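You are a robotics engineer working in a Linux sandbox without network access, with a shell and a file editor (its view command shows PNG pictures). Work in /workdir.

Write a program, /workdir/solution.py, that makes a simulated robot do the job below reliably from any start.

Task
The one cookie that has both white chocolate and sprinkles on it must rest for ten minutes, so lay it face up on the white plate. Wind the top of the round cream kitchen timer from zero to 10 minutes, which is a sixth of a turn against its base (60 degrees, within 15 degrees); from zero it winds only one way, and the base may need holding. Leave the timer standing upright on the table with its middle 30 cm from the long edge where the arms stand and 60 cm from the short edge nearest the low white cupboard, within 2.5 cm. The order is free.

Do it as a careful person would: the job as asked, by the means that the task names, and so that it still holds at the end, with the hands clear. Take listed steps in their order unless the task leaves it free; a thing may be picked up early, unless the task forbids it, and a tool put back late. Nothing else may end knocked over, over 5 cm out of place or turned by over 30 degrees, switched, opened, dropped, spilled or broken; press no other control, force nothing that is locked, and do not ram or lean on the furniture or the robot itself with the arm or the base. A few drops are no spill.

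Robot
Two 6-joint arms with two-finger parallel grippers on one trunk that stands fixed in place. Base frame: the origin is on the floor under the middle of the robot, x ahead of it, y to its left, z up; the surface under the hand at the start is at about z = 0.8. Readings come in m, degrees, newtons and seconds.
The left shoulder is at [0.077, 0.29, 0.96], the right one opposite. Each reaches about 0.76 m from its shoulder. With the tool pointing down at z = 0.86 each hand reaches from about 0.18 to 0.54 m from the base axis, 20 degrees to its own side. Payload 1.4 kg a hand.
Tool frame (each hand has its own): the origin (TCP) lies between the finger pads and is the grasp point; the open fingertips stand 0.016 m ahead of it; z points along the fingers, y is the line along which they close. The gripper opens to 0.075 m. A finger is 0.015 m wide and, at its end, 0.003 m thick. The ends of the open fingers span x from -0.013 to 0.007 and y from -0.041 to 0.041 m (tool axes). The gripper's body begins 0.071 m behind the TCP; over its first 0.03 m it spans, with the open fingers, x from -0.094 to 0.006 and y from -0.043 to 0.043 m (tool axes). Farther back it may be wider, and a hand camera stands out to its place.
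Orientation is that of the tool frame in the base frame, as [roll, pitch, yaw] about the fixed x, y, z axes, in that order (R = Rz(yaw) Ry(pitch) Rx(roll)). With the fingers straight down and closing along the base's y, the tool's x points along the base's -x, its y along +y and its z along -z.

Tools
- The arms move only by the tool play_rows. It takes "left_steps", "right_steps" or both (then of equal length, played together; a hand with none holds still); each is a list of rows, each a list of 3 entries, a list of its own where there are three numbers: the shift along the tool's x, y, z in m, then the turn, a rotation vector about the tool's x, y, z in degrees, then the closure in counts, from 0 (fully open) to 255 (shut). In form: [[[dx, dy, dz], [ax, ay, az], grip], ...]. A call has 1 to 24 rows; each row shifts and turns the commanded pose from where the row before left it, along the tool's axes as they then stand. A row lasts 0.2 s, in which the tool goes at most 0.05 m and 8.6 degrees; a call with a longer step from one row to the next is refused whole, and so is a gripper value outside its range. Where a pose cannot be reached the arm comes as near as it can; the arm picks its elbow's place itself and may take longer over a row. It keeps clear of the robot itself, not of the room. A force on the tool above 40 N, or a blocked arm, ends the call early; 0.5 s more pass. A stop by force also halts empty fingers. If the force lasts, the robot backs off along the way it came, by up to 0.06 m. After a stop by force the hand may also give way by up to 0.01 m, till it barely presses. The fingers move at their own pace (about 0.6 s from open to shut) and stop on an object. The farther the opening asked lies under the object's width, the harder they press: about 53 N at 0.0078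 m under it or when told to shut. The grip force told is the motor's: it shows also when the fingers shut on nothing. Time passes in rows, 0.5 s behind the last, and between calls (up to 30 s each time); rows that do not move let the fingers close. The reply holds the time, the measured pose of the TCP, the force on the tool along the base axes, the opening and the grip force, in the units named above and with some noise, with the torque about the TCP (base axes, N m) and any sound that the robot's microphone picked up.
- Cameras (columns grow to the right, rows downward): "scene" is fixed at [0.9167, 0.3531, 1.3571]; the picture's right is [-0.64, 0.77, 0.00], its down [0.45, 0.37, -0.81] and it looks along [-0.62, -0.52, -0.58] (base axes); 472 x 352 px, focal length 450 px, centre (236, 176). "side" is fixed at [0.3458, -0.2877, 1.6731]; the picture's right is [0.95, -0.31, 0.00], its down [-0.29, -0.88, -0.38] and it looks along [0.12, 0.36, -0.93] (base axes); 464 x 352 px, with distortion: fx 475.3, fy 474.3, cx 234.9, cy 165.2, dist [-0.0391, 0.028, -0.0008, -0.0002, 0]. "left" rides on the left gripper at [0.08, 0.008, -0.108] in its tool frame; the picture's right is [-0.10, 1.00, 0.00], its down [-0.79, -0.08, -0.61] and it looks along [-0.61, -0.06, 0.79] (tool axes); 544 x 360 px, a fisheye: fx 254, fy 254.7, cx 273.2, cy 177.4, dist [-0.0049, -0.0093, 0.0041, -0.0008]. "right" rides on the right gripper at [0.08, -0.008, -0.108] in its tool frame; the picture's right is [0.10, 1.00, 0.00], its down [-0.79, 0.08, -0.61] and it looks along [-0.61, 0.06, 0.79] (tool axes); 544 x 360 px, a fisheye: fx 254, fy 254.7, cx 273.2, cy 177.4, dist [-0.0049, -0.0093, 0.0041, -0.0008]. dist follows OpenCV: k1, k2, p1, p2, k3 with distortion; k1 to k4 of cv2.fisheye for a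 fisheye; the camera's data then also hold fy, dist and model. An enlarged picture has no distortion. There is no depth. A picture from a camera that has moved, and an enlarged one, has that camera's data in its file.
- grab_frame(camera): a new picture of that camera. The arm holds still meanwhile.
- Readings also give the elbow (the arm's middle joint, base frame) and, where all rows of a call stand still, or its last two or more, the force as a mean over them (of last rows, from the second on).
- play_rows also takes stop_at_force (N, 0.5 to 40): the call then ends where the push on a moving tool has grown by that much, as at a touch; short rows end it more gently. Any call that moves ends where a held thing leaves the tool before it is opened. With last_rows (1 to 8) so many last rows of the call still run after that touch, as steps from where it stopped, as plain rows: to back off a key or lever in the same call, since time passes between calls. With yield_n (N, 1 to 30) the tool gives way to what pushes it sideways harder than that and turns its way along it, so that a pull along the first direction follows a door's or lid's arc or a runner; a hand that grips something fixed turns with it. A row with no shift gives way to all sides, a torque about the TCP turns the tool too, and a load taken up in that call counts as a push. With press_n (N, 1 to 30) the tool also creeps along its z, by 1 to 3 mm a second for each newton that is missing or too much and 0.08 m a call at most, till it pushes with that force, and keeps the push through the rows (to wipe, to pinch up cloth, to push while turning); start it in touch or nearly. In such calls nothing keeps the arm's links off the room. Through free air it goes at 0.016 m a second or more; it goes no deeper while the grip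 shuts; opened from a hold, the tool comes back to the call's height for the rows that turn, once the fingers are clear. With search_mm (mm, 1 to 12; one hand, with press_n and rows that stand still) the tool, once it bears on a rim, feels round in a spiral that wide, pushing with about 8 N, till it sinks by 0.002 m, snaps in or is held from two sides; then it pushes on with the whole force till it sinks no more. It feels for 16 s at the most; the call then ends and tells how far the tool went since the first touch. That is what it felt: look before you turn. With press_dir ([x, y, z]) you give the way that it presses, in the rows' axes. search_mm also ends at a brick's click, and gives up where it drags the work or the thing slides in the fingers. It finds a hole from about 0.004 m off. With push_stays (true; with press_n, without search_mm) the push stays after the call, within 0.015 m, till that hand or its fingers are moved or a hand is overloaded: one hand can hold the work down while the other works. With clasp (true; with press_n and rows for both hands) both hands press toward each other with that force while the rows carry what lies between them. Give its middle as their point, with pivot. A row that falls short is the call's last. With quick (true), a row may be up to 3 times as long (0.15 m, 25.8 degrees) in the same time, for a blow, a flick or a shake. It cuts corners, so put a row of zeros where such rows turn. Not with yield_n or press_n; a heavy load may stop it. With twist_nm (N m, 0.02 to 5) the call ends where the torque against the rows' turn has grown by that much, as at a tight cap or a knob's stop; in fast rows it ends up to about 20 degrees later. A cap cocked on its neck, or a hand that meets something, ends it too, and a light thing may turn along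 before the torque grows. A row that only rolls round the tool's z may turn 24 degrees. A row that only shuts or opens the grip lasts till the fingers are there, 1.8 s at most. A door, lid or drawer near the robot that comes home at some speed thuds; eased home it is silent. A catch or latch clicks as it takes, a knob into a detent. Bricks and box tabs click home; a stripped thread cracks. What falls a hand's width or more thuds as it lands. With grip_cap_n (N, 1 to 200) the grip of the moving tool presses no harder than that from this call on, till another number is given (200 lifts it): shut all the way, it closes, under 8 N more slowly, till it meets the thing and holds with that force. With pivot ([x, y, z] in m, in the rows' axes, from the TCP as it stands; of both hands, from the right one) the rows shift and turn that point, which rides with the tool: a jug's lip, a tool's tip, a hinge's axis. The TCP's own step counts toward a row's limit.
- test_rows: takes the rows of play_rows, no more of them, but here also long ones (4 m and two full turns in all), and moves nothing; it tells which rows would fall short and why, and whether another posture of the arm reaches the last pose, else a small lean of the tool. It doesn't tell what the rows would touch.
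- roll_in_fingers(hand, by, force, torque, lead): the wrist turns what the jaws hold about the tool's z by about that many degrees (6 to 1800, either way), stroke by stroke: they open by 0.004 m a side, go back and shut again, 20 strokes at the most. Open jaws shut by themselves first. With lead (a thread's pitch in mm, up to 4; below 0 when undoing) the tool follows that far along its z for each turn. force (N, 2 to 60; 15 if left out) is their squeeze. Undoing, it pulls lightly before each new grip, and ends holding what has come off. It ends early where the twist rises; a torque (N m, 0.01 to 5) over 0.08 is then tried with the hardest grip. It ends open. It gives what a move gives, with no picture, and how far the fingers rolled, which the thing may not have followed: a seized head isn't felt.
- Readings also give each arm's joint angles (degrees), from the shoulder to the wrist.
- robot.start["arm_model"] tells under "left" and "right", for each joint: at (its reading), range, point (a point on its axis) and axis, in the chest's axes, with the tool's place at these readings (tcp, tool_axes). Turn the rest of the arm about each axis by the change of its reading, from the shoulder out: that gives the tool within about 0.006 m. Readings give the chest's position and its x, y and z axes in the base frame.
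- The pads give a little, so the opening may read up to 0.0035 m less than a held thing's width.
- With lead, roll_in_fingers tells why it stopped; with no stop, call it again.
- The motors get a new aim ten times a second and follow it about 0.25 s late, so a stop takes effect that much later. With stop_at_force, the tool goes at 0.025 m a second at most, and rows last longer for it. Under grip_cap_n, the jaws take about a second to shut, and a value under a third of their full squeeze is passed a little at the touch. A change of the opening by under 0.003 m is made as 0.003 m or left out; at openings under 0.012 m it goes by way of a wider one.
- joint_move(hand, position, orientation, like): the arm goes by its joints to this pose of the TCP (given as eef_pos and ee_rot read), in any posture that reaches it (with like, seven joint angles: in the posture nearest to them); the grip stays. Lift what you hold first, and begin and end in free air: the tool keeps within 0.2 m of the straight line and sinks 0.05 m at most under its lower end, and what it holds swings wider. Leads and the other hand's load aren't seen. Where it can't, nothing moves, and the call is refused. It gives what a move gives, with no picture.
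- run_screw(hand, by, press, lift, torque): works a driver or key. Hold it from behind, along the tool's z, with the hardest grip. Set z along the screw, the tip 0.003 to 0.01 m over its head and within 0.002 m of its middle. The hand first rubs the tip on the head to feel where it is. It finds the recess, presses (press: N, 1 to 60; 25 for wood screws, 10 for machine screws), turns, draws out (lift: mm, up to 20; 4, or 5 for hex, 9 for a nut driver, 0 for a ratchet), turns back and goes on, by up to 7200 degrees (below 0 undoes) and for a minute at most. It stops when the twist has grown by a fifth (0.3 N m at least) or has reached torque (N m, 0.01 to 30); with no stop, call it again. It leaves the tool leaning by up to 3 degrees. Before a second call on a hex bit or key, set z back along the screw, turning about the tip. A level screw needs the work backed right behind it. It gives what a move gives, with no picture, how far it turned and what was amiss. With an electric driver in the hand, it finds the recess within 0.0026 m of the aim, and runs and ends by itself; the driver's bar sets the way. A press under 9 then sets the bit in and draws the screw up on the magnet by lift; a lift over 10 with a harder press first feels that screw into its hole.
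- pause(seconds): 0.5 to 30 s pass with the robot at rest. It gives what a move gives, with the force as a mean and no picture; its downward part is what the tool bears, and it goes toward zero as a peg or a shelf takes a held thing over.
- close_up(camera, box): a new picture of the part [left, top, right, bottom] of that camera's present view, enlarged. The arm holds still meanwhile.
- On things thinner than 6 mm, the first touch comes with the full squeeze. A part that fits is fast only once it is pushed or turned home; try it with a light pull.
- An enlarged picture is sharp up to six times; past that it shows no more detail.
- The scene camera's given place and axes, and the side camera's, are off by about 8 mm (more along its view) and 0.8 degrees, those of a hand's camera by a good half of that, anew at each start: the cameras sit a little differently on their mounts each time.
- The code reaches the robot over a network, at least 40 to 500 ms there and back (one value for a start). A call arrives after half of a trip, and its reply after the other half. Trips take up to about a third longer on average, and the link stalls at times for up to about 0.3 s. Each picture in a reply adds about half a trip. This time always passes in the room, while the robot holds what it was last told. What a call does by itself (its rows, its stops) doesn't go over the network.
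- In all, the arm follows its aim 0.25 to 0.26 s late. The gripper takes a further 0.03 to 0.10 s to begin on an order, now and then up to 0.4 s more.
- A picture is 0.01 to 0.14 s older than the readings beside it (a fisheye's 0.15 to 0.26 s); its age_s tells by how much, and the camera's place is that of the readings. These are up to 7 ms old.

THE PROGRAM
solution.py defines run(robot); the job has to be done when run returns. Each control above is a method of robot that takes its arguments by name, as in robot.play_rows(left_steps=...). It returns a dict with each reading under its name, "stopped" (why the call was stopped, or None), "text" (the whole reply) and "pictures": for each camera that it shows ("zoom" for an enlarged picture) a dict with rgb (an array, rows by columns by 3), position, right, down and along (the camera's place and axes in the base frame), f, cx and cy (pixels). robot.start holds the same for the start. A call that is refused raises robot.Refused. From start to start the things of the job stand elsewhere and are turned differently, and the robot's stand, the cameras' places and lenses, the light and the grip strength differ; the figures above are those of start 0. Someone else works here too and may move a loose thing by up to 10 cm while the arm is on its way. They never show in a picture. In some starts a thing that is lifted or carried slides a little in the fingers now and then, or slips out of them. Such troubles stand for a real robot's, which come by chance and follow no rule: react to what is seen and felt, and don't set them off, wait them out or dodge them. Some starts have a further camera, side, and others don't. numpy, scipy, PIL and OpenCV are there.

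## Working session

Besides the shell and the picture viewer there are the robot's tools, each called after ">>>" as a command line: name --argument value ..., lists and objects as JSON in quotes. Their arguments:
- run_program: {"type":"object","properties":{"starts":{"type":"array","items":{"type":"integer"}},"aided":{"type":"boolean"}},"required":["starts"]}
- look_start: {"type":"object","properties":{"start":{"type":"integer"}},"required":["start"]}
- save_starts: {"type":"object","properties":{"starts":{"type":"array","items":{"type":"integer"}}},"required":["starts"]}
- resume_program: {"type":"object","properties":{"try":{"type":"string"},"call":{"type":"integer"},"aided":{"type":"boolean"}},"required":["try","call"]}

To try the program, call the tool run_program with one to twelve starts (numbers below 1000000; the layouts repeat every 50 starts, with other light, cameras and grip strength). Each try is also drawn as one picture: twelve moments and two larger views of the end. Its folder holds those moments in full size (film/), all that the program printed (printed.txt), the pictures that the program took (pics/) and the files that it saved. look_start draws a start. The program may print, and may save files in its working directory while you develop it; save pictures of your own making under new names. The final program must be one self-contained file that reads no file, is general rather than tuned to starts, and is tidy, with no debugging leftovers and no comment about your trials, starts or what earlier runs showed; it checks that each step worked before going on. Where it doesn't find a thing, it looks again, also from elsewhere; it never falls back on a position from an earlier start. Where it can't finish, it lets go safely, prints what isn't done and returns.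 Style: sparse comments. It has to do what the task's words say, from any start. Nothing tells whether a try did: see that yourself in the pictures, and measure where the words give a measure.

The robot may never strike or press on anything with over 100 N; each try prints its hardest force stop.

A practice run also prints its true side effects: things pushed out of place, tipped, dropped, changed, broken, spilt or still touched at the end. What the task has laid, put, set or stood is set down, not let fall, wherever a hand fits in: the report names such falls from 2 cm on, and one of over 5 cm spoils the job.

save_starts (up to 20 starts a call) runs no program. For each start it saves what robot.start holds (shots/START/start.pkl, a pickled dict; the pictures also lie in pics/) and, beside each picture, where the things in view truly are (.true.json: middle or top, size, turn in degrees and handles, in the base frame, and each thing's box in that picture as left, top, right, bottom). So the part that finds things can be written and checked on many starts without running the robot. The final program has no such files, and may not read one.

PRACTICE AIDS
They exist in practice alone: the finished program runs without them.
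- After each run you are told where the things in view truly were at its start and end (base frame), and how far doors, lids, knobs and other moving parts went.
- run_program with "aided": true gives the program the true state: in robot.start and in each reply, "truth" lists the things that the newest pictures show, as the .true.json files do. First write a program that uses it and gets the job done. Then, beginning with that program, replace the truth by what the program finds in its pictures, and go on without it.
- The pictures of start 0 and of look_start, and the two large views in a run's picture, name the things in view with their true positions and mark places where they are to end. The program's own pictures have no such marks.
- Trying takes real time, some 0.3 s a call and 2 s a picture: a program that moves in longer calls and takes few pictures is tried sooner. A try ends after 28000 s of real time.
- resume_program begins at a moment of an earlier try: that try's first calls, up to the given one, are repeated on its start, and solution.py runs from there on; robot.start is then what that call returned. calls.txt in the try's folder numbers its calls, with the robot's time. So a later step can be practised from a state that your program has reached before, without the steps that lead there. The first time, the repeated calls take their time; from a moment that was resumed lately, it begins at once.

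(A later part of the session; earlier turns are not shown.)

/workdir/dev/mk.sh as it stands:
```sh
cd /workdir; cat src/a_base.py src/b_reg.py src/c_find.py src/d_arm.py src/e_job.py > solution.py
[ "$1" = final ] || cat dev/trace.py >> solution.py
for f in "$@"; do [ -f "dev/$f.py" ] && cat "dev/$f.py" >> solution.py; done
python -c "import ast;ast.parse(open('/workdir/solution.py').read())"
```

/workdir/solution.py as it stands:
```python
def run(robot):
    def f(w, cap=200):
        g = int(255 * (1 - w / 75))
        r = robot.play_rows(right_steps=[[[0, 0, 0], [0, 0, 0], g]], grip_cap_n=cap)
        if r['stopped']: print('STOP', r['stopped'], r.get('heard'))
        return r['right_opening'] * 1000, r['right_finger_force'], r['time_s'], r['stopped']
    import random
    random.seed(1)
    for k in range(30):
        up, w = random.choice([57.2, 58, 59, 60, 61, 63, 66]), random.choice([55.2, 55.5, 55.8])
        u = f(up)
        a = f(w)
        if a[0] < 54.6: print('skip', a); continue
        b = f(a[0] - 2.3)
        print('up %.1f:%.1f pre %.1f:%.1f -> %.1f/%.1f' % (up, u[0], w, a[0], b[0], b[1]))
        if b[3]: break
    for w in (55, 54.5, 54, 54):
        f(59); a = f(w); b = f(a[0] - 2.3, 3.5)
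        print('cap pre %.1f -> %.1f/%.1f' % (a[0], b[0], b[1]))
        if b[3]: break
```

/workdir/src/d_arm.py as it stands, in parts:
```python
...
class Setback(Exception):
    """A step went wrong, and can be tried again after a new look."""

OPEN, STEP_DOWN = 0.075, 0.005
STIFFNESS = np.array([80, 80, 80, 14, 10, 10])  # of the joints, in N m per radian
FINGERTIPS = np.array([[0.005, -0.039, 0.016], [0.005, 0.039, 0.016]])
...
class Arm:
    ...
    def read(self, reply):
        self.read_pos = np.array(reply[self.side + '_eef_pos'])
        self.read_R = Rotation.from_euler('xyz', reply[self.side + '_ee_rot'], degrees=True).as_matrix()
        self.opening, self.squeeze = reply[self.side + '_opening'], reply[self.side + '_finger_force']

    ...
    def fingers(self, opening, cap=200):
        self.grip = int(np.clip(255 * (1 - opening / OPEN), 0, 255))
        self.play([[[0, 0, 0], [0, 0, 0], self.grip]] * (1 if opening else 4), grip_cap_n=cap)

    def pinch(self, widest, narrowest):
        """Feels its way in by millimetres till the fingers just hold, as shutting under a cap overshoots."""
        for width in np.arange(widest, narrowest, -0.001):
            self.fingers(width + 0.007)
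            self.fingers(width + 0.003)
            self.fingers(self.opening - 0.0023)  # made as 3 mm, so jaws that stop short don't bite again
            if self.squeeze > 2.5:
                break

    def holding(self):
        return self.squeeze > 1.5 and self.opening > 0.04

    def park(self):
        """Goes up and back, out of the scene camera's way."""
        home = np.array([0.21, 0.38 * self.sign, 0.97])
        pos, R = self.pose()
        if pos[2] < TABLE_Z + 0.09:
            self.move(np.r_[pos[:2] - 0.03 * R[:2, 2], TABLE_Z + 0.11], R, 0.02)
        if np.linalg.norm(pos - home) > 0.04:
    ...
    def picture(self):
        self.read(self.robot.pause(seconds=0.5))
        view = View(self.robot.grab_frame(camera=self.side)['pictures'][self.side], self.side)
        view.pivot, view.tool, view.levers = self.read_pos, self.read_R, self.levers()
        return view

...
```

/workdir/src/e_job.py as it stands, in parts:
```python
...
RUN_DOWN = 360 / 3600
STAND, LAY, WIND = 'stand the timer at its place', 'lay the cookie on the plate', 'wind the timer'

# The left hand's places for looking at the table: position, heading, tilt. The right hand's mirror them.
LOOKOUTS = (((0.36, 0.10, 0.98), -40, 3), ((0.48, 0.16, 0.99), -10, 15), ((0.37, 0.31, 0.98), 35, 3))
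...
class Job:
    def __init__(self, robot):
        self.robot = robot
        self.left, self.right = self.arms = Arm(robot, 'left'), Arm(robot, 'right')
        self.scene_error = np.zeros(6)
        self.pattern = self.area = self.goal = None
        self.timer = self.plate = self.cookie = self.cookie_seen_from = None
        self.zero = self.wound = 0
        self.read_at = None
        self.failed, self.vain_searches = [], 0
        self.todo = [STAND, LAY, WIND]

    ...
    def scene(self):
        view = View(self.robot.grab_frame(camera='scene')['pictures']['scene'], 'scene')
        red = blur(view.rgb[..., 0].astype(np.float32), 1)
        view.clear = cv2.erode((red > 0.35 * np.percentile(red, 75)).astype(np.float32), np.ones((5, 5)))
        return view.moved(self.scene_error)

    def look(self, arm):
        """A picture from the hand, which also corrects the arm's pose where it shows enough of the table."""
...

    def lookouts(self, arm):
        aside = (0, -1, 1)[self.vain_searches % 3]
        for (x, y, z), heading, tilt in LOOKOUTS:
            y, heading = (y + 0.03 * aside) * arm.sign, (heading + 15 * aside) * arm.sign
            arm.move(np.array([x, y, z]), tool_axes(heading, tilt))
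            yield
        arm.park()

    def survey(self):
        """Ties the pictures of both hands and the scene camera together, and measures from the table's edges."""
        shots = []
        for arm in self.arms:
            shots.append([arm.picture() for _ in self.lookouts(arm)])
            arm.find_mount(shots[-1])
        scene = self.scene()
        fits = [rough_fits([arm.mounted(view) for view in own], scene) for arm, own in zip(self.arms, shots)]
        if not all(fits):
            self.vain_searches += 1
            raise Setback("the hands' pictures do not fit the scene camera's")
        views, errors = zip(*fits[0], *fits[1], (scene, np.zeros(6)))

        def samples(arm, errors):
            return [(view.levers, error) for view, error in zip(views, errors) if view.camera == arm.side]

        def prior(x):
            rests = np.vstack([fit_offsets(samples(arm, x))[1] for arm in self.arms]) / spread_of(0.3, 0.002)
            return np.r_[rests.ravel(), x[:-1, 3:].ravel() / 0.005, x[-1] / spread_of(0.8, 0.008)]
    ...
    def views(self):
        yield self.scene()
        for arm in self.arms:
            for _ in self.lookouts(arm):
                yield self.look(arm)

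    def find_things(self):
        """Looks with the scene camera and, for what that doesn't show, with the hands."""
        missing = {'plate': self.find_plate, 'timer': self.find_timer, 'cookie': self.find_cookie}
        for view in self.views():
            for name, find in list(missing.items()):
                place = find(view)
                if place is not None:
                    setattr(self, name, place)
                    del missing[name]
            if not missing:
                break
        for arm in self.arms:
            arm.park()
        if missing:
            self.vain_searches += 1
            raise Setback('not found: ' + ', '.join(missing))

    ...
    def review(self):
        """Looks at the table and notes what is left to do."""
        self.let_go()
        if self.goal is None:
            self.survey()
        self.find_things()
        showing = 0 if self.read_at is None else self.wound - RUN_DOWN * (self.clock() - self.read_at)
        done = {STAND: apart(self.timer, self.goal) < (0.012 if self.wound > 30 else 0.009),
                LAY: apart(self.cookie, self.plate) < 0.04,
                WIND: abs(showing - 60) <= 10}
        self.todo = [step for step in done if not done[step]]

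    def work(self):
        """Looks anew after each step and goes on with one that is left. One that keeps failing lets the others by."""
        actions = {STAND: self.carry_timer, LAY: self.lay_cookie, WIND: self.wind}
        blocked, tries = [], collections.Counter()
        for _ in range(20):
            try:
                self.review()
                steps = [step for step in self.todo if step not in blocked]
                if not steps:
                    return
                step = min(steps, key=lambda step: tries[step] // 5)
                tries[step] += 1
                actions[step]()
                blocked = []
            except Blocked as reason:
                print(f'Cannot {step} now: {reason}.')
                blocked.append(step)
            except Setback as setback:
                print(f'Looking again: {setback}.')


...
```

```bash
cd /workdir && python dev/t_sq2.py | head -16; python - <<'EOF'
exec(open('/workdir/dev/t_sq2.py').read().split('print(len(rows))')[0])
S=[]
for n,B,a in rows:
    if len(B)>1 and B[-2][2]>1.0 and B[-2][0]-B[-1][0]>0.5: S.append((B[-1][2]-B[-2][2])/(B[-2][0]-B[-1][0]))
print(len(S),np.percentile(S,[0,10,25,50,75,90,100]))
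EOF
```

```text
141
045_start14 57.6>54.4/0.1 56.6>53.8/1.5 54.7>53.4/9.2 | then [8.9, 8.5] [9.0]
069_start124 57.9>55.3/1.9 57.3>54.8/2.4 55.8>54.3/7.8 | then [8.4, 8.5] [8.0]
042_start6 59.4>56.6/1.7 58.8>55.7/0.3 56.6>55.2/7.7 | then [8.3, 7.9] [8.1]
056_start75 58.3>55.4/0.0 57.2>54.8/2.5 55.9>54.3/7.1 | then [8.0, 7.0] [2.8]
056_start79 56.5>53.8/1.3 55.6>52.9/1.4 54.0>52.5/7.1 | then [7.8, 7.6] [7.6]
069_start125 58.5>55.7/0.1 57.4>54.7/2.0 55.9>54.1/7.1 | then [7.0, 6.8] [6.1]
043_start20 59.0>56.2/1.6 58.6>55.8/1.8 57.3>55.5/6.4 | then [6.4, 5.4] [5.7]
055_start57 60.8>57.7/0.1 58.6>56.1/2.3 58.0>55.8/5.5 | then [5.2, 5.0] [5.5]
057_start86 56.4>53.6/0.1 55.6>52.8/1.2 54.1>52.0/5.4 | then [5.3, 5.2] [5.6]
042_start5 56.0>52.9/0.1 54.9>52.1/1.7 54.0>51.8/5.1 | then [4.9, 4.4] [4.6]
069_start120 60.1>56.9/0.1 59.0>56.2/1.1 58.1>55.8/4.9 | then [3.9, 4.0] [3.7]
043_start19 60.0>56.8/0.0 58.7>56.1/2.4 58.0>55.9/4.7 | then [4.1, 4.5] [5.2]
049_start54 59.9>56.8/0.1 58.8>56.3/2.5 58.2>56.0/4.7 | then [5.2, 4.9] [5.2]
063_start105 55.9>52.9/0.0 54.7>52.0/1.4 54.1>51.7/4.7 | then [4.2, 4.5] [4.1]
043_start13 58.0>55.1/0.1 56.9>54.4/1.9 56.2>54.0/4.6 | then [3.9, 4.3] [3.8]
60 [0.875      2.245      2.7875     3.375      3.66666667 4.15079365
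 5.5       ]
```

```bash
cd /workdir && cp -r src src_bak_0030 && python - <<'EOF'
import re
p='src/d_arm.py'; s=open(p).read()
old=s[s.index('    def pinch(self'):s.index('    def holding(self')]
new='''    def pinch(self, widest, narrowest):
        """Feels its way in till the fingers just hold, as shutting under a cap overshoots.

        Each bite is the jaws' smallest step, from an opening chosen so that it cannot press harder than GENTLE.
        """
        start = widest + BITE
        for _ in range(25):
            self.fingers(start + 0.0045)
            self.fingers(start + 0.0004)
            if self.opening < start - 0.0002:
                continue
            before = self.opening
            self.fingers(before - 0.75 * BITE)  # asks for less, so that jaws which stop short don't bite again
            start = min(start, before - (GENTLE - self.squeeze) / JAW_STIFFNESS)
            if self.squeeze > GENTLE / 2 or start < narrowest + BITE:
                break

'''
s=s.replace(old,new)
s=s.replace("""OPEN, STEP_DOWN = 0.075, 0.005
""","""OPEN, BITE, STEP_DOWN = 0.075, 0.003, 0.005
GENTLE, JAW_STIFFNESS = 5, 4000  # in N, and N per m
""")
open(p,'w').write(s)

p='src/e_job.py'; s=open(p).read()
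def rep(a,b):
    global s
    assert s.count(a)==1,(a,s.count(a))
    s=s.replace(a,b)
rep("""'wind the timer'
""","""'wind the timer'
NEEDS = {STAND: {'timer'}, LAY: {'cookie', 'plate'}, WIND: {'timer'}}
""")
rep("""        self.failed, self.vain_searches = [], 0
""","""        self.failed, self.lost, self.asides = [], set(), itertools.cycle((0, -1, 1))
""")
rep("""    def lookouts(self, arm):
        aside = (0, -1, 1)[self.vain_searches % 3]
""","""    def lookouts(self, arm, aside):
""")
rep("""        shots = []
        for arm in self.arms:
            shots.append([arm.picture() for _ in self.lookouts(arm)])
""","""        shots, aside = [], next(self.asides)
        for arm in self.arms:
            shots.append([arm.picture() for _ in self.lookouts(arm, aside)])
""")
s=s.replace("""            self.vain_searches += 1
""","")
rep("""        yield self.scene()
        for arm in self.arms:
            for _ in self.lookouts(arm):
                yield self.look(arm)
""","""        for aside in (0, -1, 1):
            yield self.scene()
            for arm in self.arms:
                for _ in self.lookouts(arm, aside):
                    yield self.look(arm)
""")
rep("""            if not missing:
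                break
        for arm in self.arms:
            arm.park()
        if missing:
            raise Setback('not found: ' + ', '.join(missing))
""","""            if missing.keys() <= self.lost:
                break
        for arm in self.arms:
            arm.park()
        for name in missing.keys() - self.lost:
            print(f'The {name} was not found.')
        self.lost = set(missing)
""")
rep('''        """Looks at the table and notes what is left to do."""
''','''        """Looks at the table and notes what is left to do. Gives those steps whose things are in sight."""
''')
rep("""        self.find_things()
        showing""","""        self.find_things()
        if any(getattr(self, name) is None for name in self.lost):
            return []
        showing""")
rep("""        self.todo = [step for step in done if not done[step]]
""","""        self.todo = [step for step in done if not done[step] or NEEDS[step] & self.lost]
        return [step for step in self.todo if not NEEDS[step] & self.lost]
""")
rep("""                self.review()
                steps = [step for step in self.todo if step not in blocked]
""","""                steps = [step for step in self.review() if step not in blocked]
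""")
open(p,'w').write(s)
EOF
grep -n "vain" src/*.py; sh dev/mk.sh; awk 'length>120' solution.py | head -3
```

```text
        self._r = robot; self.start = robot.start; self.Refused = robot.Refused; self.t = 0; LOG.append(('start', {}, robot.start))
    if isinstance(x, np.ndarray) and x.shape == (3, 3): return 'R(h%.1f t%.1f r%.1f)' % (azimuth(x[:, 1]) - 90, math.degrees(math.acos(-x[2, 2])), math.degrees(math.asin(x[2, 1])))
        at = len(LINES); LINES.append('%3d %5.1f %s%s(%s)' % (len(LOG), CLOCK[0], '  ' * DEPTH[0], name, ', '.join(_s(x) for x in a if not isinstance(x, Job)))); DEPTH[0] += 1
```

>>> run_program --starts '[135]'

```text
start 135: the program ran to its end; ended at 329 s after 193 calls; force stops 0; side effects: none; picture: runs/075_start135/film.png
truly, at the start (base frame, m): sprinkled dipped cookie middle [0.396, -0.161, 0.804], turned 112.0 degrees; side plate middle [0.557, -0.13, 0.81], turned 75.0 degrees; dial middle [0.436, 0.063, 0.848], turned to 0.0 degrees (shut 0.0, open 355.0); kitchen timer middle [0.436, 0.063, 0.817], turned 157.0 degrees; pine work table top [0.72, 0.3, 0.8], turned -90.0 degrees; bent silver twist tie middle [0.377, -0.337, 0.801]; gold twist tie middle [0.53, -0.286, 0.801]; pink twist tie middle [0.53, -0.307, 0.801]; small steel spoon middle [0.606, 0.174, 0.805], turned -102.0 degrees; small glass bowl of sprinkles middle [0.563, 0.327, 0.815], turned -90.0 degrees; cream gift card middle [0.53, -0.375, 0.8], turned -4.0 degrees; near right dipped cookie middle [0.615, 0.26, 0.804], turned -90.0 degrees; sheet of baking paper middle [0.62, 0.294, 0.8], its own corners [[0.477, 0.373, 0.8], [0.478, 0.214, 0.8], [0.763, 0.215, 0.8], [0.762, 0.374, 0.8]], 100% lying open; far right dipped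 cookie middle [0.68, 0.251, 0.804], turned -90.0 degrees; pen middle [0.55, -0.45, 0.805], turned -2.0 degrees
truly, at the end (base frame, m): sprinkled dipped cookie middle [0.557, -0.127, 0.81], turned 117.0 degrees; side plate middle [0.557, -0.13, 0.81], turned 75.0 degrees; dial middle [0.482, 0.118, 0.848], turned to 64.1 degrees (shut 0.0, open 355.0); kitchen timer middle [0.482, 0.118, 0.817], turned -164.0 degrees; pine work table top [0.72, 0.3, 0.8], turned -90.0 degrees; bent silver twist tie middle [0.377, -0.337, 0.801]; cream gift card middle [0.53, -0.375, 0.8], turned -4.0 degrees; pink twist tie middle [0.53, -0.307, 0.801]; gold twist tie middle [0.53, -0.286, 0.801]; pen middle [0.55, -0.45, 0.805], turned -2.0 degrees; small glass bowl of sprinkles middle [0.563, 0.327, 0.815], turned -90.0 degrees; stirring spoon middle [0.475, 0.63, 0.807], turned -82.0 degrees; sheet of baking paper middle [0.62, 0.294, 0.8], its own corners [[0.477, 0.373, 0.8], [0.478, 0.214, 0.8], [0.763, 0.215, 0.8], [0.762, 0.374, 0.8]], 100% lying open; near right dipped cookie middle [0.615, 0.26, 0.804], turned -90.0 degrees
truly, parts that move: dial turns from 0 (shut) to 355 (open) degrees: 0 at the start, 0 to 65.8 on the way, 64.1 at the end
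Looking again: the cookie is no longer where it was.
Done.
```

```bash
cd /workdir && grep -A32 "pinch(" runs/075_start135/trace.txt | grep fingers | sed 's/@.*) o/ o/; s/ f\[.*//'
```

```text
113 204.2       fingers(right, 0.066)  o66.0/0.1
114 207.8       fingers(right, 0.061)  o60.9/0.1
115 208.7       fingers(right, 0.059)  o58.1/1.0
116 210.1       fingers(right, 0.064)  o64.3/0.0
117 211.2       fingers(right, 0.060)  o60.2/0.9
118 212.7       fingers(right, 0.058)  o57.5/0.0
119 214.1       fingers(right, 0.063)  o63.2/0.2
120 215.0       fingers(right, 0.059)  o59.2/0.1
121 215.9       fingers(right, 0.057)  o56.1/0.0
122 217.3       fingers(right, 0.062)  o62.2/0.1
123 218.4       fingers(right, 0.058)  o58.1/0.0
124 219.9       fingers(right, 0.056)  o55.1/0.0
125 221.3       fingers(right, 0.061)  o60.9/0.0
126 222.2       fingers(right, 0.057)  o56.8/0.1
127 223.6       fingers(right, 0.055)  o53.7/0.0
128 225.1       fingers(right, 0.060)  o59.8/0.0
129 226.2       fingers(right, 0.056)  o55.8/0.0
130 227.1       fingers(right, 0.054)  o53.0/2.6
```

>>> run_program --starts '[154,155,156,157,158,159,160,161,162,163,164,166]'

```text
start 154: the program ran to its end; ended at 354 s after 214 calls; force stops 0; side effects: none; picture: runs/076_start154/film.png
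truly, at the start (base frame, m): sprinkled dipped cookie middle [0.402, -0.034, 0.804], turned 8.0 degrees; side plate middle [0.586, -0.118, 0.81], turned 6.0 degrees; dial middle [0.663, 0.039, 0.848], turned to 0.0 degrees (shut 0.0, open 355.0); kitchen timer middle [0.663, 0.039, 0.817], turned 42.0 degrees; pine work table top [0.77, 0.35, 0.8], turned -90.0 degrees; bent silver twist tie middle [0.427, -0.287, 0.801]; gold twist tie middle [0.58, -0.236, 0.801]; pink twist tie middle [0.58, -0.257, 0.801]; cream gift card middle [0.58, -0.325, 0.8], turned -4.0 degrees; small steel spoon middle [0.656, 0.224, 0.805], turned -102.0 degrees; small glass bowl of sprinkles middle [0.613, 0.377, 0.815], turned -90.0 degrees; pen middle [0.6, -0.4, 0.805], turned -2.0 degrees; near right dipped cookie middle [0.665, 0.31, 0.804], turned -90.0 degrees
truly, at the end (base frame, m): sprinkled dipped cookie middle [0.583, -0.12, 0.81], turned 10.0 degrees; side plate middle [0.586, -0.118, 0.81], turned 6.0 degrees; dial middle [0.533, 0.174, 0.848], turned to 62.1 degrees (shut 0.0, open 355.0); kitchen timer middle [0.533, 0.174, 0.817], turned -32.0 degrees; pine work table top [0.77, 0.35, 0.8], turned -90.0 degrees; bent silver twist tie middle [0.427, -0.287, 0.801]; cream gift card middle [0.58, -0.325, 0.8], turned -4.0 degrees; pen middle [0.6, -0.4, 0.805], turned -2.0 degrees; small glass bowl of sprinkles middle [0.613, 0.377, 0.815], turned -90.0 degrees; pink twist tie middle [0.58, -0.257, 0.801]; gold twist tie middle [0.58, -0.236, 0.801]
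truly, parts that move: dial turns from 0 (shut) to 355 (open) degrees: 0 at the start, 0 to 64.4 on the way, 62.1 at the end
Looking again: the cookie is no longer where it was.
Done.

start 155: the program ran to its end; ended at 464 s after 245 calls; force stops 0; side effects: none; picture: runs/076_start155/film.png
truly, at the start (base frame, m): sprinkled dipped cookie middle [0.506, -0.206, 0.804], turned 90.0 degrees; side plate middle [0.68, -0.14, 0.81], turned -90.0 degrees; dial middle [0.679, 0.004, 0.848], turned to 0.0 degrees (shut 0.0, open 355.0); kitchen timer middle [0.679, 0.004, 0.817], turned -113.0 degrees; pine work table top [0.82, 0.35, 0.8], turned -90.0 degrees; bent silver twist tie middle [0.477, -0.287, 0.801]; pen middle [0.65, -0.4, 0.805], turned -2.0 degrees; cream gift card middle [0.63, -0.325, 0.8], turned -4.0 degrees
truly, at the end (base frame, m): sprinkled dipped cookie middle [0.681, -0.14, 0.81], turned 92.0 degrees; side plate middle [0.68, -0.14, 0.81], turned -90.0 degrees; dial middle [0.58, 0.166, 0.848], turned to 61.5 degrees (shut 0.0, open 355.0); kitchen timer middle [0.58, 0.166, 0.817], turned -102.0 degrees; pine work table top [0.82, 0.35, 0.8], turned -90.0 degrees; bent silver twist tie middle [0.477, -0.287, 0.801]
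truly, parts that move: dial turns from 0 (shut) to 355 (open) degrees: 0 at the start, 0 to 64.1 on the way, 61.5 at the end; peg jaw turns from 0 (shut) to 14 (open) degrees: -0 at the start, -0 to -0 on the way, -0 at the end; peg jaw turns from 0 (shut) to 14 (open) degrees: -0 at the start, -0 to -0 on the way, -0 at the end
Done.

start 156: the program ran to its end; ended at 283 s after 177 calls; force stops 0; side effects: none; picture: runs/076_start156/film.png
truly, at the start (base frame, m): sprinkled dipped cookie middle [0.36, 0.008, 0.804], turned 2.0 degrees; side plate middle [0.526, -0.109, 0.81], turned 10.0 degrees; dial middle [0.502, 0.099, 0.848], turned to 0.0 degrees (shut 0.0, open 355.0); kitchen timer middle [0.502, 0.099, 0.817], turned -87.0 degrees; pine work table top [0.77, 0.35, 0.8], turned -90.0 degrees; bent silver twist tie middle [0.427, -0.287, 0.801]; small glass bowl of sprinkles middle [0.613, 0.377, 0.815], turned -90.0 degrees; small steel spoon middle [0.656, 0.224, 0.805], turned -102.0 degrees; near right dipped cookie middle [0.665, 0.31, 0.804], turned -90.0 degrees; gold twist tie middle [0.58, -0.236, 0.801]; sheet of baking paper middle [0.67, 0.344, 0.8], its own corners [[0.527, 0.423, 0.8], [0.528, 0.264, 0.8], [0.813, 0.265, 0.8], [0.812, 0.424, 0.8]], 100% lying open; pink twist tie middle [0.58, -0.257, 0.801]; cream gift card middle [0.58, -0.325, 0.8], turned -4.0 degrees; far right dipped cookie middle [0.73, 0.301, 0.804], turned -90.0 degrees
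truly, at the end (base frame, m): sprinkled dipped cookie middle [0.524, -0.109, 0.81], turned -12.0 degrees; side plate middle [0.526, -0.11, 0.81], turned 10.0 degrees; dial middle [0.53, 0.166, 0.848], turned to 62.8 degrees (shut 0.0, open 355.0); kitchen timer middle [0.53, 0.166, 0.817], turned -78.0 degrees; pine work table top [0.77, 0.35, 0.8], turned -90.0 degrees; bent silver twist tie middle [0.427, -0.287, 0.801]; cream gift card middle [0.58, -0.325, 0.8], turned -4.0 degrees; pen middle [0.6, -0.4, 0.805], turned -2.0 degrees; pink twist tie middle [0.58, -0.257, 0.801]; small glass bowl of sprinkles middle [0.613, 0.377, 0.815], turned -90.0 degrees; gold twist tie middle [0.58, -0.236, 0.801]
truly, parts that move: dial turns from 0 (shut) to 355 (open) degrees: 0 at the start, 0 to 64.9 on the way, 62.8 at the end
Done.

start 157: the program ran to its end; ended at 310 s after 176 calls; force stops 0; side effects: none; picture: runs/076_start157/film.png
truly, at the start (base frame, m): sprinkled dipped cookie middle [0.378, -0.089, 0.804], turned 174.0 degrees; side plate middle [0.625, -0.053, 0.81], turned -64.0 degrees; dial middle [0.679, 0.124, 0.848], turned to 0.0 degrees (shut 0.0, open 355.0); kitchen timer middle [0.679, 0.124, 0.817], turned 145.0 degrees; pine work table top [0.77, 0.4, 0.8], turned -90.0 degrees; bent silver twist tie middle [0.427, -0.237, 0.801]; small steel spoon middle [0.656, 0.274, 0.805], turned -102.0 degrees; small glass bowl of sprinkles middle [0.613, 0.427, 0.815], turned -90.0 degrees; near right dipped cookie middle [0.665, 0.36, 0.804], turned -90.0 degrees; pen middle [0.6, -0.35, 0.805], turned -2.0 degrees; sheet of baking paper middle [0.67, 0.394, 0.8], its own corners [[0.527, 0.473, 0.8],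 [0.528, 0.314, 0.8], [0.813, 0.315, 0.8], [0.812, 0.474, 0.8]], 100% lying open; cream gift card middle [0.58, -0.275, 0.8], turned -4.0 degrees; far right dipped cookie middle [0.73, 0.351, 0.804], turned -90.0 degrees; pink twist tie middle [0.58, -0.207, 0.801]
truly, at the end (base frame, m): sprinkled dipped cookie middle [0.628, -0.049, 0.81], turned 166.0 degrees; side plate middle [0.625, -0.053, 0.81], turned -64.0 degrees; dial middle [0.534, 0.216, 0.848], turned to 62.7 degrees (shut 0.0, open 355.0); kitchen timer middle [0.534, 0.216, 0.817], turned -159.0 degrees; pine work table top [0.77, 0.4, 0.8], turned -90.0 degrees; bent silver twist tie middle [0.427, -0.237, 0.801]; pen middle [0.6, -0.35, 0.805], turned -2.0 degrees; cream gift card middle [0.58, -0.275, 0.8], turned -4.0 degrees; small glass bowl of sprinkles middle [0.613, 0.427, 0.815], turned -90.0 degrees; pink twist tie middle [0.58, -0.207, 0.801]
truly, parts that move: dial turns from 0 (shut) to 355 (open) degrees: 0 at the start, 0 to 64.8 on the way, 62.7 at the end
Done.

start 158: the program ran to its end; ended at 360 s after 201 calls; force stops 0; side effects: none; picture: runs/076_start158/film.png
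truly, at the start (base frame, m): sprinkled dipped cookie middle [0.446, -0.066, 0.804], turned 175.0 degrees; side plate middle [0.585, -0.145, 0.81], turned 179.0 degrees; dial middle [0.48, 0.078, 0.848], turned to 0.0 degrees (shut 0.0, open 355.0); kitchen timer middle [0.48, 0.078, 0.817], turned 27.0 degrees; pine work table top [0.72, 0.35, 0.8], turned -90.0 degrees; bent silver twist tie middle [0.377, -0.287, 0.801]; gold twist tie middle [0.53, -0.236, 0.801]; pink twist tie middle [0.53, -0.257, 0.801]; cream gift card middle [0.53, -0.325, 0.8], turned -4.0 degrees; small steel spoon middle [0.606, 0.224, 0.805], turned -102.0 degrees; small glass bowl of sprinkles middle [0.563, 0.377, 0.815], turned -90.0 degrees; near right dipped cookie middle [0.615, 0.31, 0.804], turned -90.0 degrees; pen middle [0.55, -0.4, 0.805], turned -2.0 degrees; sheet of baking paper middle [0.62, 0.344, 0.8], its own corners [[0.477, 0.423, 0.8], [0.478, 0.264, 0.8], [0.763, 0.265, 0.8], [0.762, 0.424, 0.8]], 100% lying open; far right dipped cookie middle [0.68, 0.301, 0.804], turned -90.0 degrees
truly, at the end (base frame, m): sprinkled dipped cookie middle [0.581, -0.142, 0.81], turned 161.0 degrees; side plate middle [0.585, -0.145, 0.81], turned 179.0 degrees; dial middle [0.485, 0.173, 0.848], turned to 61.4 degrees (shut 0.0, open 355.0); kitchen timer middle [0.485, 0.173, 0.817], turned -47.0 degrees; pine work table top [0.72, 0.35, 0.8], turned -90.0 degrees; bent silver twist tie middle [0.377, -0.287, 0.801]; cream gift card middle [0.53, -0.325, 0.8], turned -4.0 degrees; pen middle [0.55, -0.4, 0.805], turned -2.0 degrees; small glass bowl of sprinkles middle [0.563, 0.377, 0.815], turned -90.0 degrees; pink twist tie middle [0.53, -0.257, 0.801]; gold twist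 tie middle [0.53, -0.236, 0.801]; stirring spoon middle [0.475, 0.68, 0.807], turned -82.0 degrees; near right dipped cookie middle [0.615, 0.31, 0.804], turned -90.0 degrees; sheet of baking paper middle [0.62, 0.344, 0.8], its own corners [[0.477, 0.423, 0.8], [0.478, 0.264, 0.8], [0.763, 0.265, 0.8], [0.762, 0.424, 0.8]], 100% lying open; small steel spoon middle [0.606, 0.224, 0.805], turned -102.0 degrees
truly, parts that move: dial turns from 0 (shut) to 355 (open) degrees: 0 at the start, 0 to 63.7 on the way, 61.4 at the end; peg jaw turns from 0 (shut) to 14 (open) degrees: -0 at the start, -0 to -0 on the way, -0 at the end; peg jaw turns from 0 (shut) to 14 (open) degrees: -0 at the start, -0 to -0 on the way, -0 at the end
Looking again: the timer is no longer where it was.
Done.

start 159: the program ran to its end; ended at 294 s after 188 calls; force stops 0; side effects: none; picture: runs/076_start159/film.png
truly, at the start (base frame, m): sprinkled dipped cookie middle [0.493, -0.162, 0.804], turned -55.0 degrees; side plate middle [0.664, -0.114, 0.81], turned 78.0 degrees; dial middle [0.53, 0.126, 0.848], turned to 0.0 degrees (shut 0.0, open 355.0); kitchen timer middle [0.53, 0.126, 0.817], turned -107.0 degrees; pine work table top [0.82, 0.35, 0.8], turned -90.0 degrees; bent silver twist tie middle [0.477, -0.287, 0.801]; pen middle [0.65, -0.4, 0.805], turned -2.0 degrees; cream gift card middle [0.63, -0.325, 0.8], turned -4.0 degrees
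truly, at the end (base frame, m): sprinkled dipped cookie middle [0.664, -0.111, 0.81], turned -55.0 degrees; side plate middle [0.664, -0.114, 0.81], turned 78.0 degrees; dial middle [0.582, 0.175, 0.848], turned to 62.5 degrees (shut 0.0, open 355.0); kitchen timer middle [0.582, 0.175, 0.817], turned -101.0 degrees; pine work table top [0.82, 0.35, 0.8], turned -90.0 degrees; bent silver twist tie middle [0.477, -0.287, 0.801]
truly, parts that move: dial turns from 0 (shut) to 355 (open) degrees: 0 at the start, 0 to 64.5 on the way, 62.5 at the end; peg jaw turns from 0 (shut) to 14 (open) degrees: -0 at the start, -0 to -0 on the way, -0 at the end
Done.

start 160: the program ran to its end; ended at 341 s after 199 calls; force stops 0; side effects: none; picture: runs/076_start160/film.png
truly, at the start (base frame, m): sprinkled dipped cookie middle [0.33, -0.052, 0.804], turned 93.0 degrees; side plate middle [0.588, -0.115, 0.81], turned 165.0 degrees; dial middle [0.439, -0.004, 0.848], turned to 0.0 degrees (shut 0.0, open 355.0); kitchen timer middle [0.439, -0.004, 0.817], turned 176.0 degrees; pine work table top [0.72, 0.35, 0.8], turned -90.0 degrees; bent silver twist tie middle [0.377, -0.287, 0.801]; gold twist tie middle [0.53, -0.236, 0.801]; pink twist tie middle [0.53, -0.256, 0.801]; cream gift card middle [0.53, -0.325, 0.8], turned -4.0 degrees; pen middle [0.55, -0.4, 0.805], turned -2.0 degrees; small steel spoon middle [0.606, 0.224, 0.805], turned -102.0 degrees
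truly, at the end (base frame, m): sprinkled dipped cookie middle [0.588, -0.113, 0.81], turned 81.0 degrees; side plate middle [0.588, -0.115, 0.81], turned 166.0 degrees; dial middle [0.48, 0.168, 0.848], turned to 62.6 degrees (shut 0.0, open 355.0); kitchen timer middle [0.48, 0.168, 0.817], turned -153.0 degrees; pine work table top [0.72, 0.35, 0.8], turned -90.0 degrees; bent silver twist tie middle [0.377, -0.287, 0.801]; cream gift card middle [0.53, -0.325, 0.8], turned -4.0 degrees; pen middle [0.55, -0.4, 0.805], turned -2.0 degrees; small glass bowl of sprinkles middle [0.563, 0.377, 0.815], turned -90.0 degrees; pink twist tie middle [0.53, -0.256, 0.801]; gold twist tie middle [0.53, -0.236, 0.801]; stirring spoon middle [0.475, 0.68, 0.807], turned -82.0 degrees; near right dipped cookie middle [0.615, 0.31, 0.804], turned -90.0 degrees; sheet of baking paper middle [0.62, 0.344, 0.8], its own corners [[0.477, 0.424, 0.8], [0.478, 0.265, 0.8], [0.763, 0.265, 0.8], [0.762, 0.424, 0.8]], 100% lying open; small steel spoon middle [0.606, 0.224, 0.805], turned -102.0 degrees
truly, parts that move: dial turns from 0 (shut) to 355 (open) degrees: 0 at the start, 0 to 64.5 on the way, 62.6 at the end; peg jaw turns from 0 (shut) to 14 (open) degrees: -0 at the start, -0 to -0 on the way, -0 at the end
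Done.

start 161: the program ran to its end; ended at 326 s after 195 calls; force stops 0; side effects: none; picture: runs/076_start161/film.png
truly, at the start (base frame, m): sprinkled dipped cookie middle [0.368, -0.036, 0.804], turned 149.0 degrees; side plate middle [0.582, -0.106, 0.81], turned -15.0 degrees; dial middle [0.467, 0.068, 0.848], turned to 0.0 degrees (shut 0.0, open 355.0); kitchen timer middle [0.467, 0.068, 0.817], turned -121.0 degrees; pine work table top [0.72, 0.35, 0.8], turned -90.0 degrees; bent silver twist tie middle [0.377, -0.287, 0.801]; small steel spoon middle [0.606, 0.224, 0.805], turned -102.0 degrees; gold twist tie middle [0.53, -0.236, 0.801]; pink twist tie middle [0.53, -0.257, 0.801]; small glass bowl of sprinkles middle [0.563, 0.377, 0.815], turned -90.0 degrees; near right dipped cookie middle [0.615, 0.31, 0.804], turned -90.0 degrees; cream gift card middle [0.53, -0.325, 0.8], turned -4.0 degrees; sheet of baking paper middle [0.62, 0.344, 0.8], its own corners [[0.477, 0.423, 0.8], [0.478, 0.264, 0.8], [0.763, 0.265, 0.8], [0.762, 0.424, 0.8]], 100% lying open
truly, at the end (base frame, m): sprinkled dipped cookie middle [0.58, -0.098, 0.81], turned 129.0 degrees; side plate middle [0.582, -0.106, 0.81], turned -15.0 degrees; dial middle [0.486, 0.167, 0.848], turned to 62.5 degrees (shut 0.0, open 355.0); kitchen timer middle [0.486, 0.167, 0.817], turned -105.0 degrees; pine work table top [0.72, 0.35, 0.8], turned -90.0 degrees; bent silver twist tie middle [0.377, -0.287, 0.801]; cream gift card middle [0.53, -0.325, 0.8], turned -4.0 degrees; pen middle [0.55, -0.4, 0.805], turned -2.0 degrees; pink twist tie middle [0.53, -0.257, 0.801]; gold twist tie middle [0.53, -0.236, 0.801]; small glass bowl of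 sprinkles middle [0.563, 0.377, 0.815], turned -90.0 degrees; stirring spoon middle [0.475, 0.68, 0.807], turned -82.0 degrees; near right dipped cookie middle [0.615, 0.31, 0.804], turned -90.0 degrees; sheet of baking paper middle [0.62, 0.344, 0.8], its own corners [[0.477, 0.423, 0.8], [0.478, 0.264, 0.8], [0.763, 0.265, 0.8], [0.762, 0.424, 0.8]], 100% lying open
truly, parts that move: dial turns from 0 (shut) to 355 (open) degrees: 0 at the start, 0 to 64.3 on the way, 62.5 at the end
Looking again: the timer is no longer where it was.
Done.

start 162: the program ran to its end; ended at 368 s after 214 calls; force stops 0; side effects: none; picture: runs/076_start162/film.png
truly, at the start (base frame, m): sprinkled dipped cookie middle [0.424, -0.104, 0.804], turned -99.0 degrees; side plate middle [0.695, -0.188, 0.81], turned 89.0 degrees; dial middle [0.568, 0.002, 0.848], turned to 0.0 degrees (shut 0.0, open 355.0); kitchen timer middle [0.568, 0.002, 0.817], turned -54.0 degrees; pine work table top [0.82, 0.3, 0.8], turned -90.0 degrees; bent silver twist tie middle [0.477, -0.337, 0.801]; gold twist tie middle [0.63, -0.286, 0.801]; pink twist tie middle [0.63, -0.307, 0.801]; small steel spoon middle [0.706, 0.174, 0.805], turned -102.0 degrees; small glass bowl of sprinkles middle [0.663, 0.327, 0.815], turned -90.0 degrees; cream gift card middle [0.63, -0.375, 0.8], turned -4.0 degrees
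truly, at the end (base frame, m): sprinkled dipped cookie middle [0.696, -0.189, 0.81], turned -108.0 degrees; side plate middle [0.695, -0.188, 0.81], turned 89.0 degrees; dial middle [0.58, 0.122, 0.848], turned to 61.9 degrees (shut 0.0, open 355.0); kitchen timer middle [0.58, 0.122, 0.817], turned -56.0 degrees; pine work table top [0.82, 0.3, 0.8], turned -90.0 degrees; bent silver twist tie middle [0.477, -0.337, 0.801]
truly, parts that move: dial turns from 0 (shut) to 355 (open) degrees: 0 at the start, 0 to 64.2 on the way, 61.9 at the end; peg jaw turns from 0 (shut) to 14 (open) degrees: -0 at the start, -0 to -0 on the way, -0 at the end; peg jaw turns from 0 (shut) to 14 (open) degrees: -0 at the start, -0 to -0 on the way, -0 at the end; peg jaw turns from 0 (shut) to 14 (open) degrees: -0 at the start, -0 to -0 on the way, -0 at the end
Looking again: the left arm was stopped: stopped in row 1 (left hand): the held thing left the tool; the commanded pose is now the measured one.
Looking again: the left arm was stopped: stopped in row 3 (left hand): the held thing left the tool; the commanded pose is now the measured one.
Done.

start 163: the program ran to its end; ended at 310 s after 131 calls; force stops 0; side effects: none; picture: runs/076_start163/film.png
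truly, at the start (base frame, m): sprinkled dipped cookie middle [0.513, -0.055, 0.804], turned 15.0 degrees; side plate middle [0.659, -0.156, 0.81], turned -86.0 degrees; dial middle [0.562, 0.053, 0.848], turned to 0.0 degrees (shut 0.0, open 355.0); kitchen timer middle [0.562, 0.053, 0.817], turned 149.0 degrees; pine work table top [0.77, 0.3, 0.8], turned -90.0 degrees; bent silver twist tie middle [0.427, -0.337, 0.801]; gold twist tie middle [0.58, -0.286, 0.801]; pink twist tie middle [0.58, -0.307, 0.801]; small steel spoon middle [0.656, 0.174, 0.805], turned -102.0 degrees; small glass bowl of sprinkles middle [0.613, 0.327, 0.815], turned -90.0 degrees; cream gift card middle [0.58, -0.375, 0.8], turned -4.0 degrees; near right dipped cookie middle [0.665, 0.26, 0.804], turned -90.0 degrees; sheet of baking paper middle [0.67, 0.294, 0.8], its own corners [[0.527, 0.373, 0.8], [0.528, 0.214, 0.8], [0.813, 0.215, 0.8], [0.812, 0.374, 0.8]], 100% lying open
truly, at the end (base frame, m): sprinkled dipped cookie middle [0.513, -0.055, 0.804], turned 15.0 degrees; side plate middle [0.659, -0.156, 0.81], turned -86.0 degrees; dial middle [0.562, 0.053, 0.848], turned to 0.0 degrees (shut 0.0, open 355.0); kitchen timer middle [0.562, 0.053, 0.817], turned 149.0 degrees; pine work table top [0.77, 0.3, 0.8], turned -90.0 degrees; bent silver twist tie middle [0.427, -0.337, 0.801]; cream gift card middle [0.58, -0.375, 0.8], turned -4.0 degrees; pink twist tie middle [0.58, -0.307, 0.801]; gold twist tie middle [0.58, -0.286, 0.801]; pen middle [0.6, -0.45, 0.805], turned -2.0 degrees; stirring spoon middle [0.525, 0.63, 0.807], turned -82.0 degrees; small glass bowl of sprinkles middle [0.613, 0.327, 0.815], turned -90.0 degrees
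truly, parts that move: dial turns from 0 (shut) to 355 (open) degrees: 0 at the start, 0 to 0 on the way, 0 at the end
The cookie was not found.
Not done: stand the timer at its place, lay the cookie on the plate, wind the timer.

start 164: the program ran to its end; ended at 377 s after 236 calls; force stops 1, the hardest at 40 N; side effects: none; picture: runs/076_start164/film.png
truly, at the start (base frame, m): sprinkled dipped cookie middle [0.421, 0.056, 0.804], turned 59.0 degrees; side plate middle [0.605, 0.003, 0.81], turned 86.0 degrees; dial middle [0.726, 0.143, 0.848], turned to 0.0 degrees (shut 0.0, open 355.0); kitchen timer middle [0.726, 0.143, 0.817], turned 9.0 degrees; pine work table top [0.82, 0.4, 0.8], turned -90.0 degrees; bent silver twist tie middle [0.477, -0.237, 0.801]; gold twist tie middle [0.63, -0.186, 0.801]; pink twist tie middle [0.63, -0.206, 0.801]
truly, at the end (base frame, m): sprinkled dipped cookie middle [0.607, 0.01, 0.81], turned 44.0 degrees; side plate middle [0.605, 0.003, 0.81], turned 86.0 degrees; dial middle [0.584, 0.219, 0.848], turned to 63.1 degrees (shut 0.0, open 355.0); kitchen timer middle [0.584, 0.219, 0.817], turned -38.0 degrees; pine work table top [0.82, 0.4, 0.8], turned -90.0 degrees; bent silver twist tie middle [0.477, -0.237, 0.801]
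truly, parts that move: dial turns from 0 (shut) to 355 (open) degrees: 0 at the start, 0 to 65.2 on the way, 63.1 at the end
Looking again: the cookie is no longer where it was.
Looking again: the left arm was stopped: stopped in row 3 (left hand): the force on the tool passed its limit at 40 N (the readings are from after the stop); the commanded pose is now the measured one.
Done.

start 166: the program ran to its end; ended at 302 s after 193 calls; force stops 0; side effects: none; picture: runs/076_start166/film.png
truly, at the start (base frame, m): sprinkled dipped cookie middle [0.403, -0.199, 0.804], turned 85.0 degrees; side plate middle [0.623, -0.118, 0.81], turned -2.0 degrees; dial middle [0.528, 0.02, 0.848], turned to 0.0 degrees (shut 0.0, open 355.0); kitchen timer middle [0.528, 0.02, 0.817], turned -13.0 degrees; pine work table top [0.77, 0.3, 0.8], turned -90.0 degrees; bent silver twist tie middle [0.427, -0.337, 0.801]; gold twist tie middle [0.58, -0.286, 0.801]; pink twist tie middle [0.58, -0.307, 0.801]; small steel spoon middle [0.656, 0.174, 0.805], turned -102.0 degrees; small glass bowl of sprinkles middle [0.613, 0.327, 0.815], turned -90.0 degrees; cream gift card middle [0.58, -0.375, 0.8], turned -4.0 degrees; near right dipped cookie middle [0.665, 0.26, 0.804], turned -90.0 degrees; sheet of baking paper middle [0.67, 0.294, 0.8], its own corners [[0.527, 0.373, 0.8], [0.528, 0.214, 0.8], [0.813, 0.215, 0.8], [0.812, 0.374, 0.8]], 100% lying open
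truly, at the end (base frame, m): sprinkled dipped cookie middle [0.631, -0.117, 0.81], turned 87.0 degrees; side plate middle [0.623, -0.118, 0.81], turned -3.0 degrees; dial middle [0.533, 0.119, 0.848], turned to 62.4 degrees (shut 0.0, open 355.0); kitchen timer middle [0.533, 0.119, 0.817], turned -62.0 degrees; pine work table top [0.77, 0.3, 0.8], turned -90.0 degrees; bent silver twist tie middle [0.427, -0.337, 0.801]; cream gift card middle [0.58, -0.375, 0.8], turned -4.0 degrees; pink twist tie middle [0.58, -0.307, 0.801]; gold twist tie middle [0.58, -0.286, 0.801]; stirring spoon middle [0.525, 0.63, 0.807], turned -82.0 degrees; pen middle [0.6, -0.45, 0.805], turned -2.0 degrees; small glass bowl of sprinkles middle [0.613, 0.327, 0.815], turned -90.0 degrees
truly, parts that move: dial turns from 0 (shut) to 355 (open) degrees: 0 at the start, 0 to 64.4 on the way, 62.4 at the end
Done.
```

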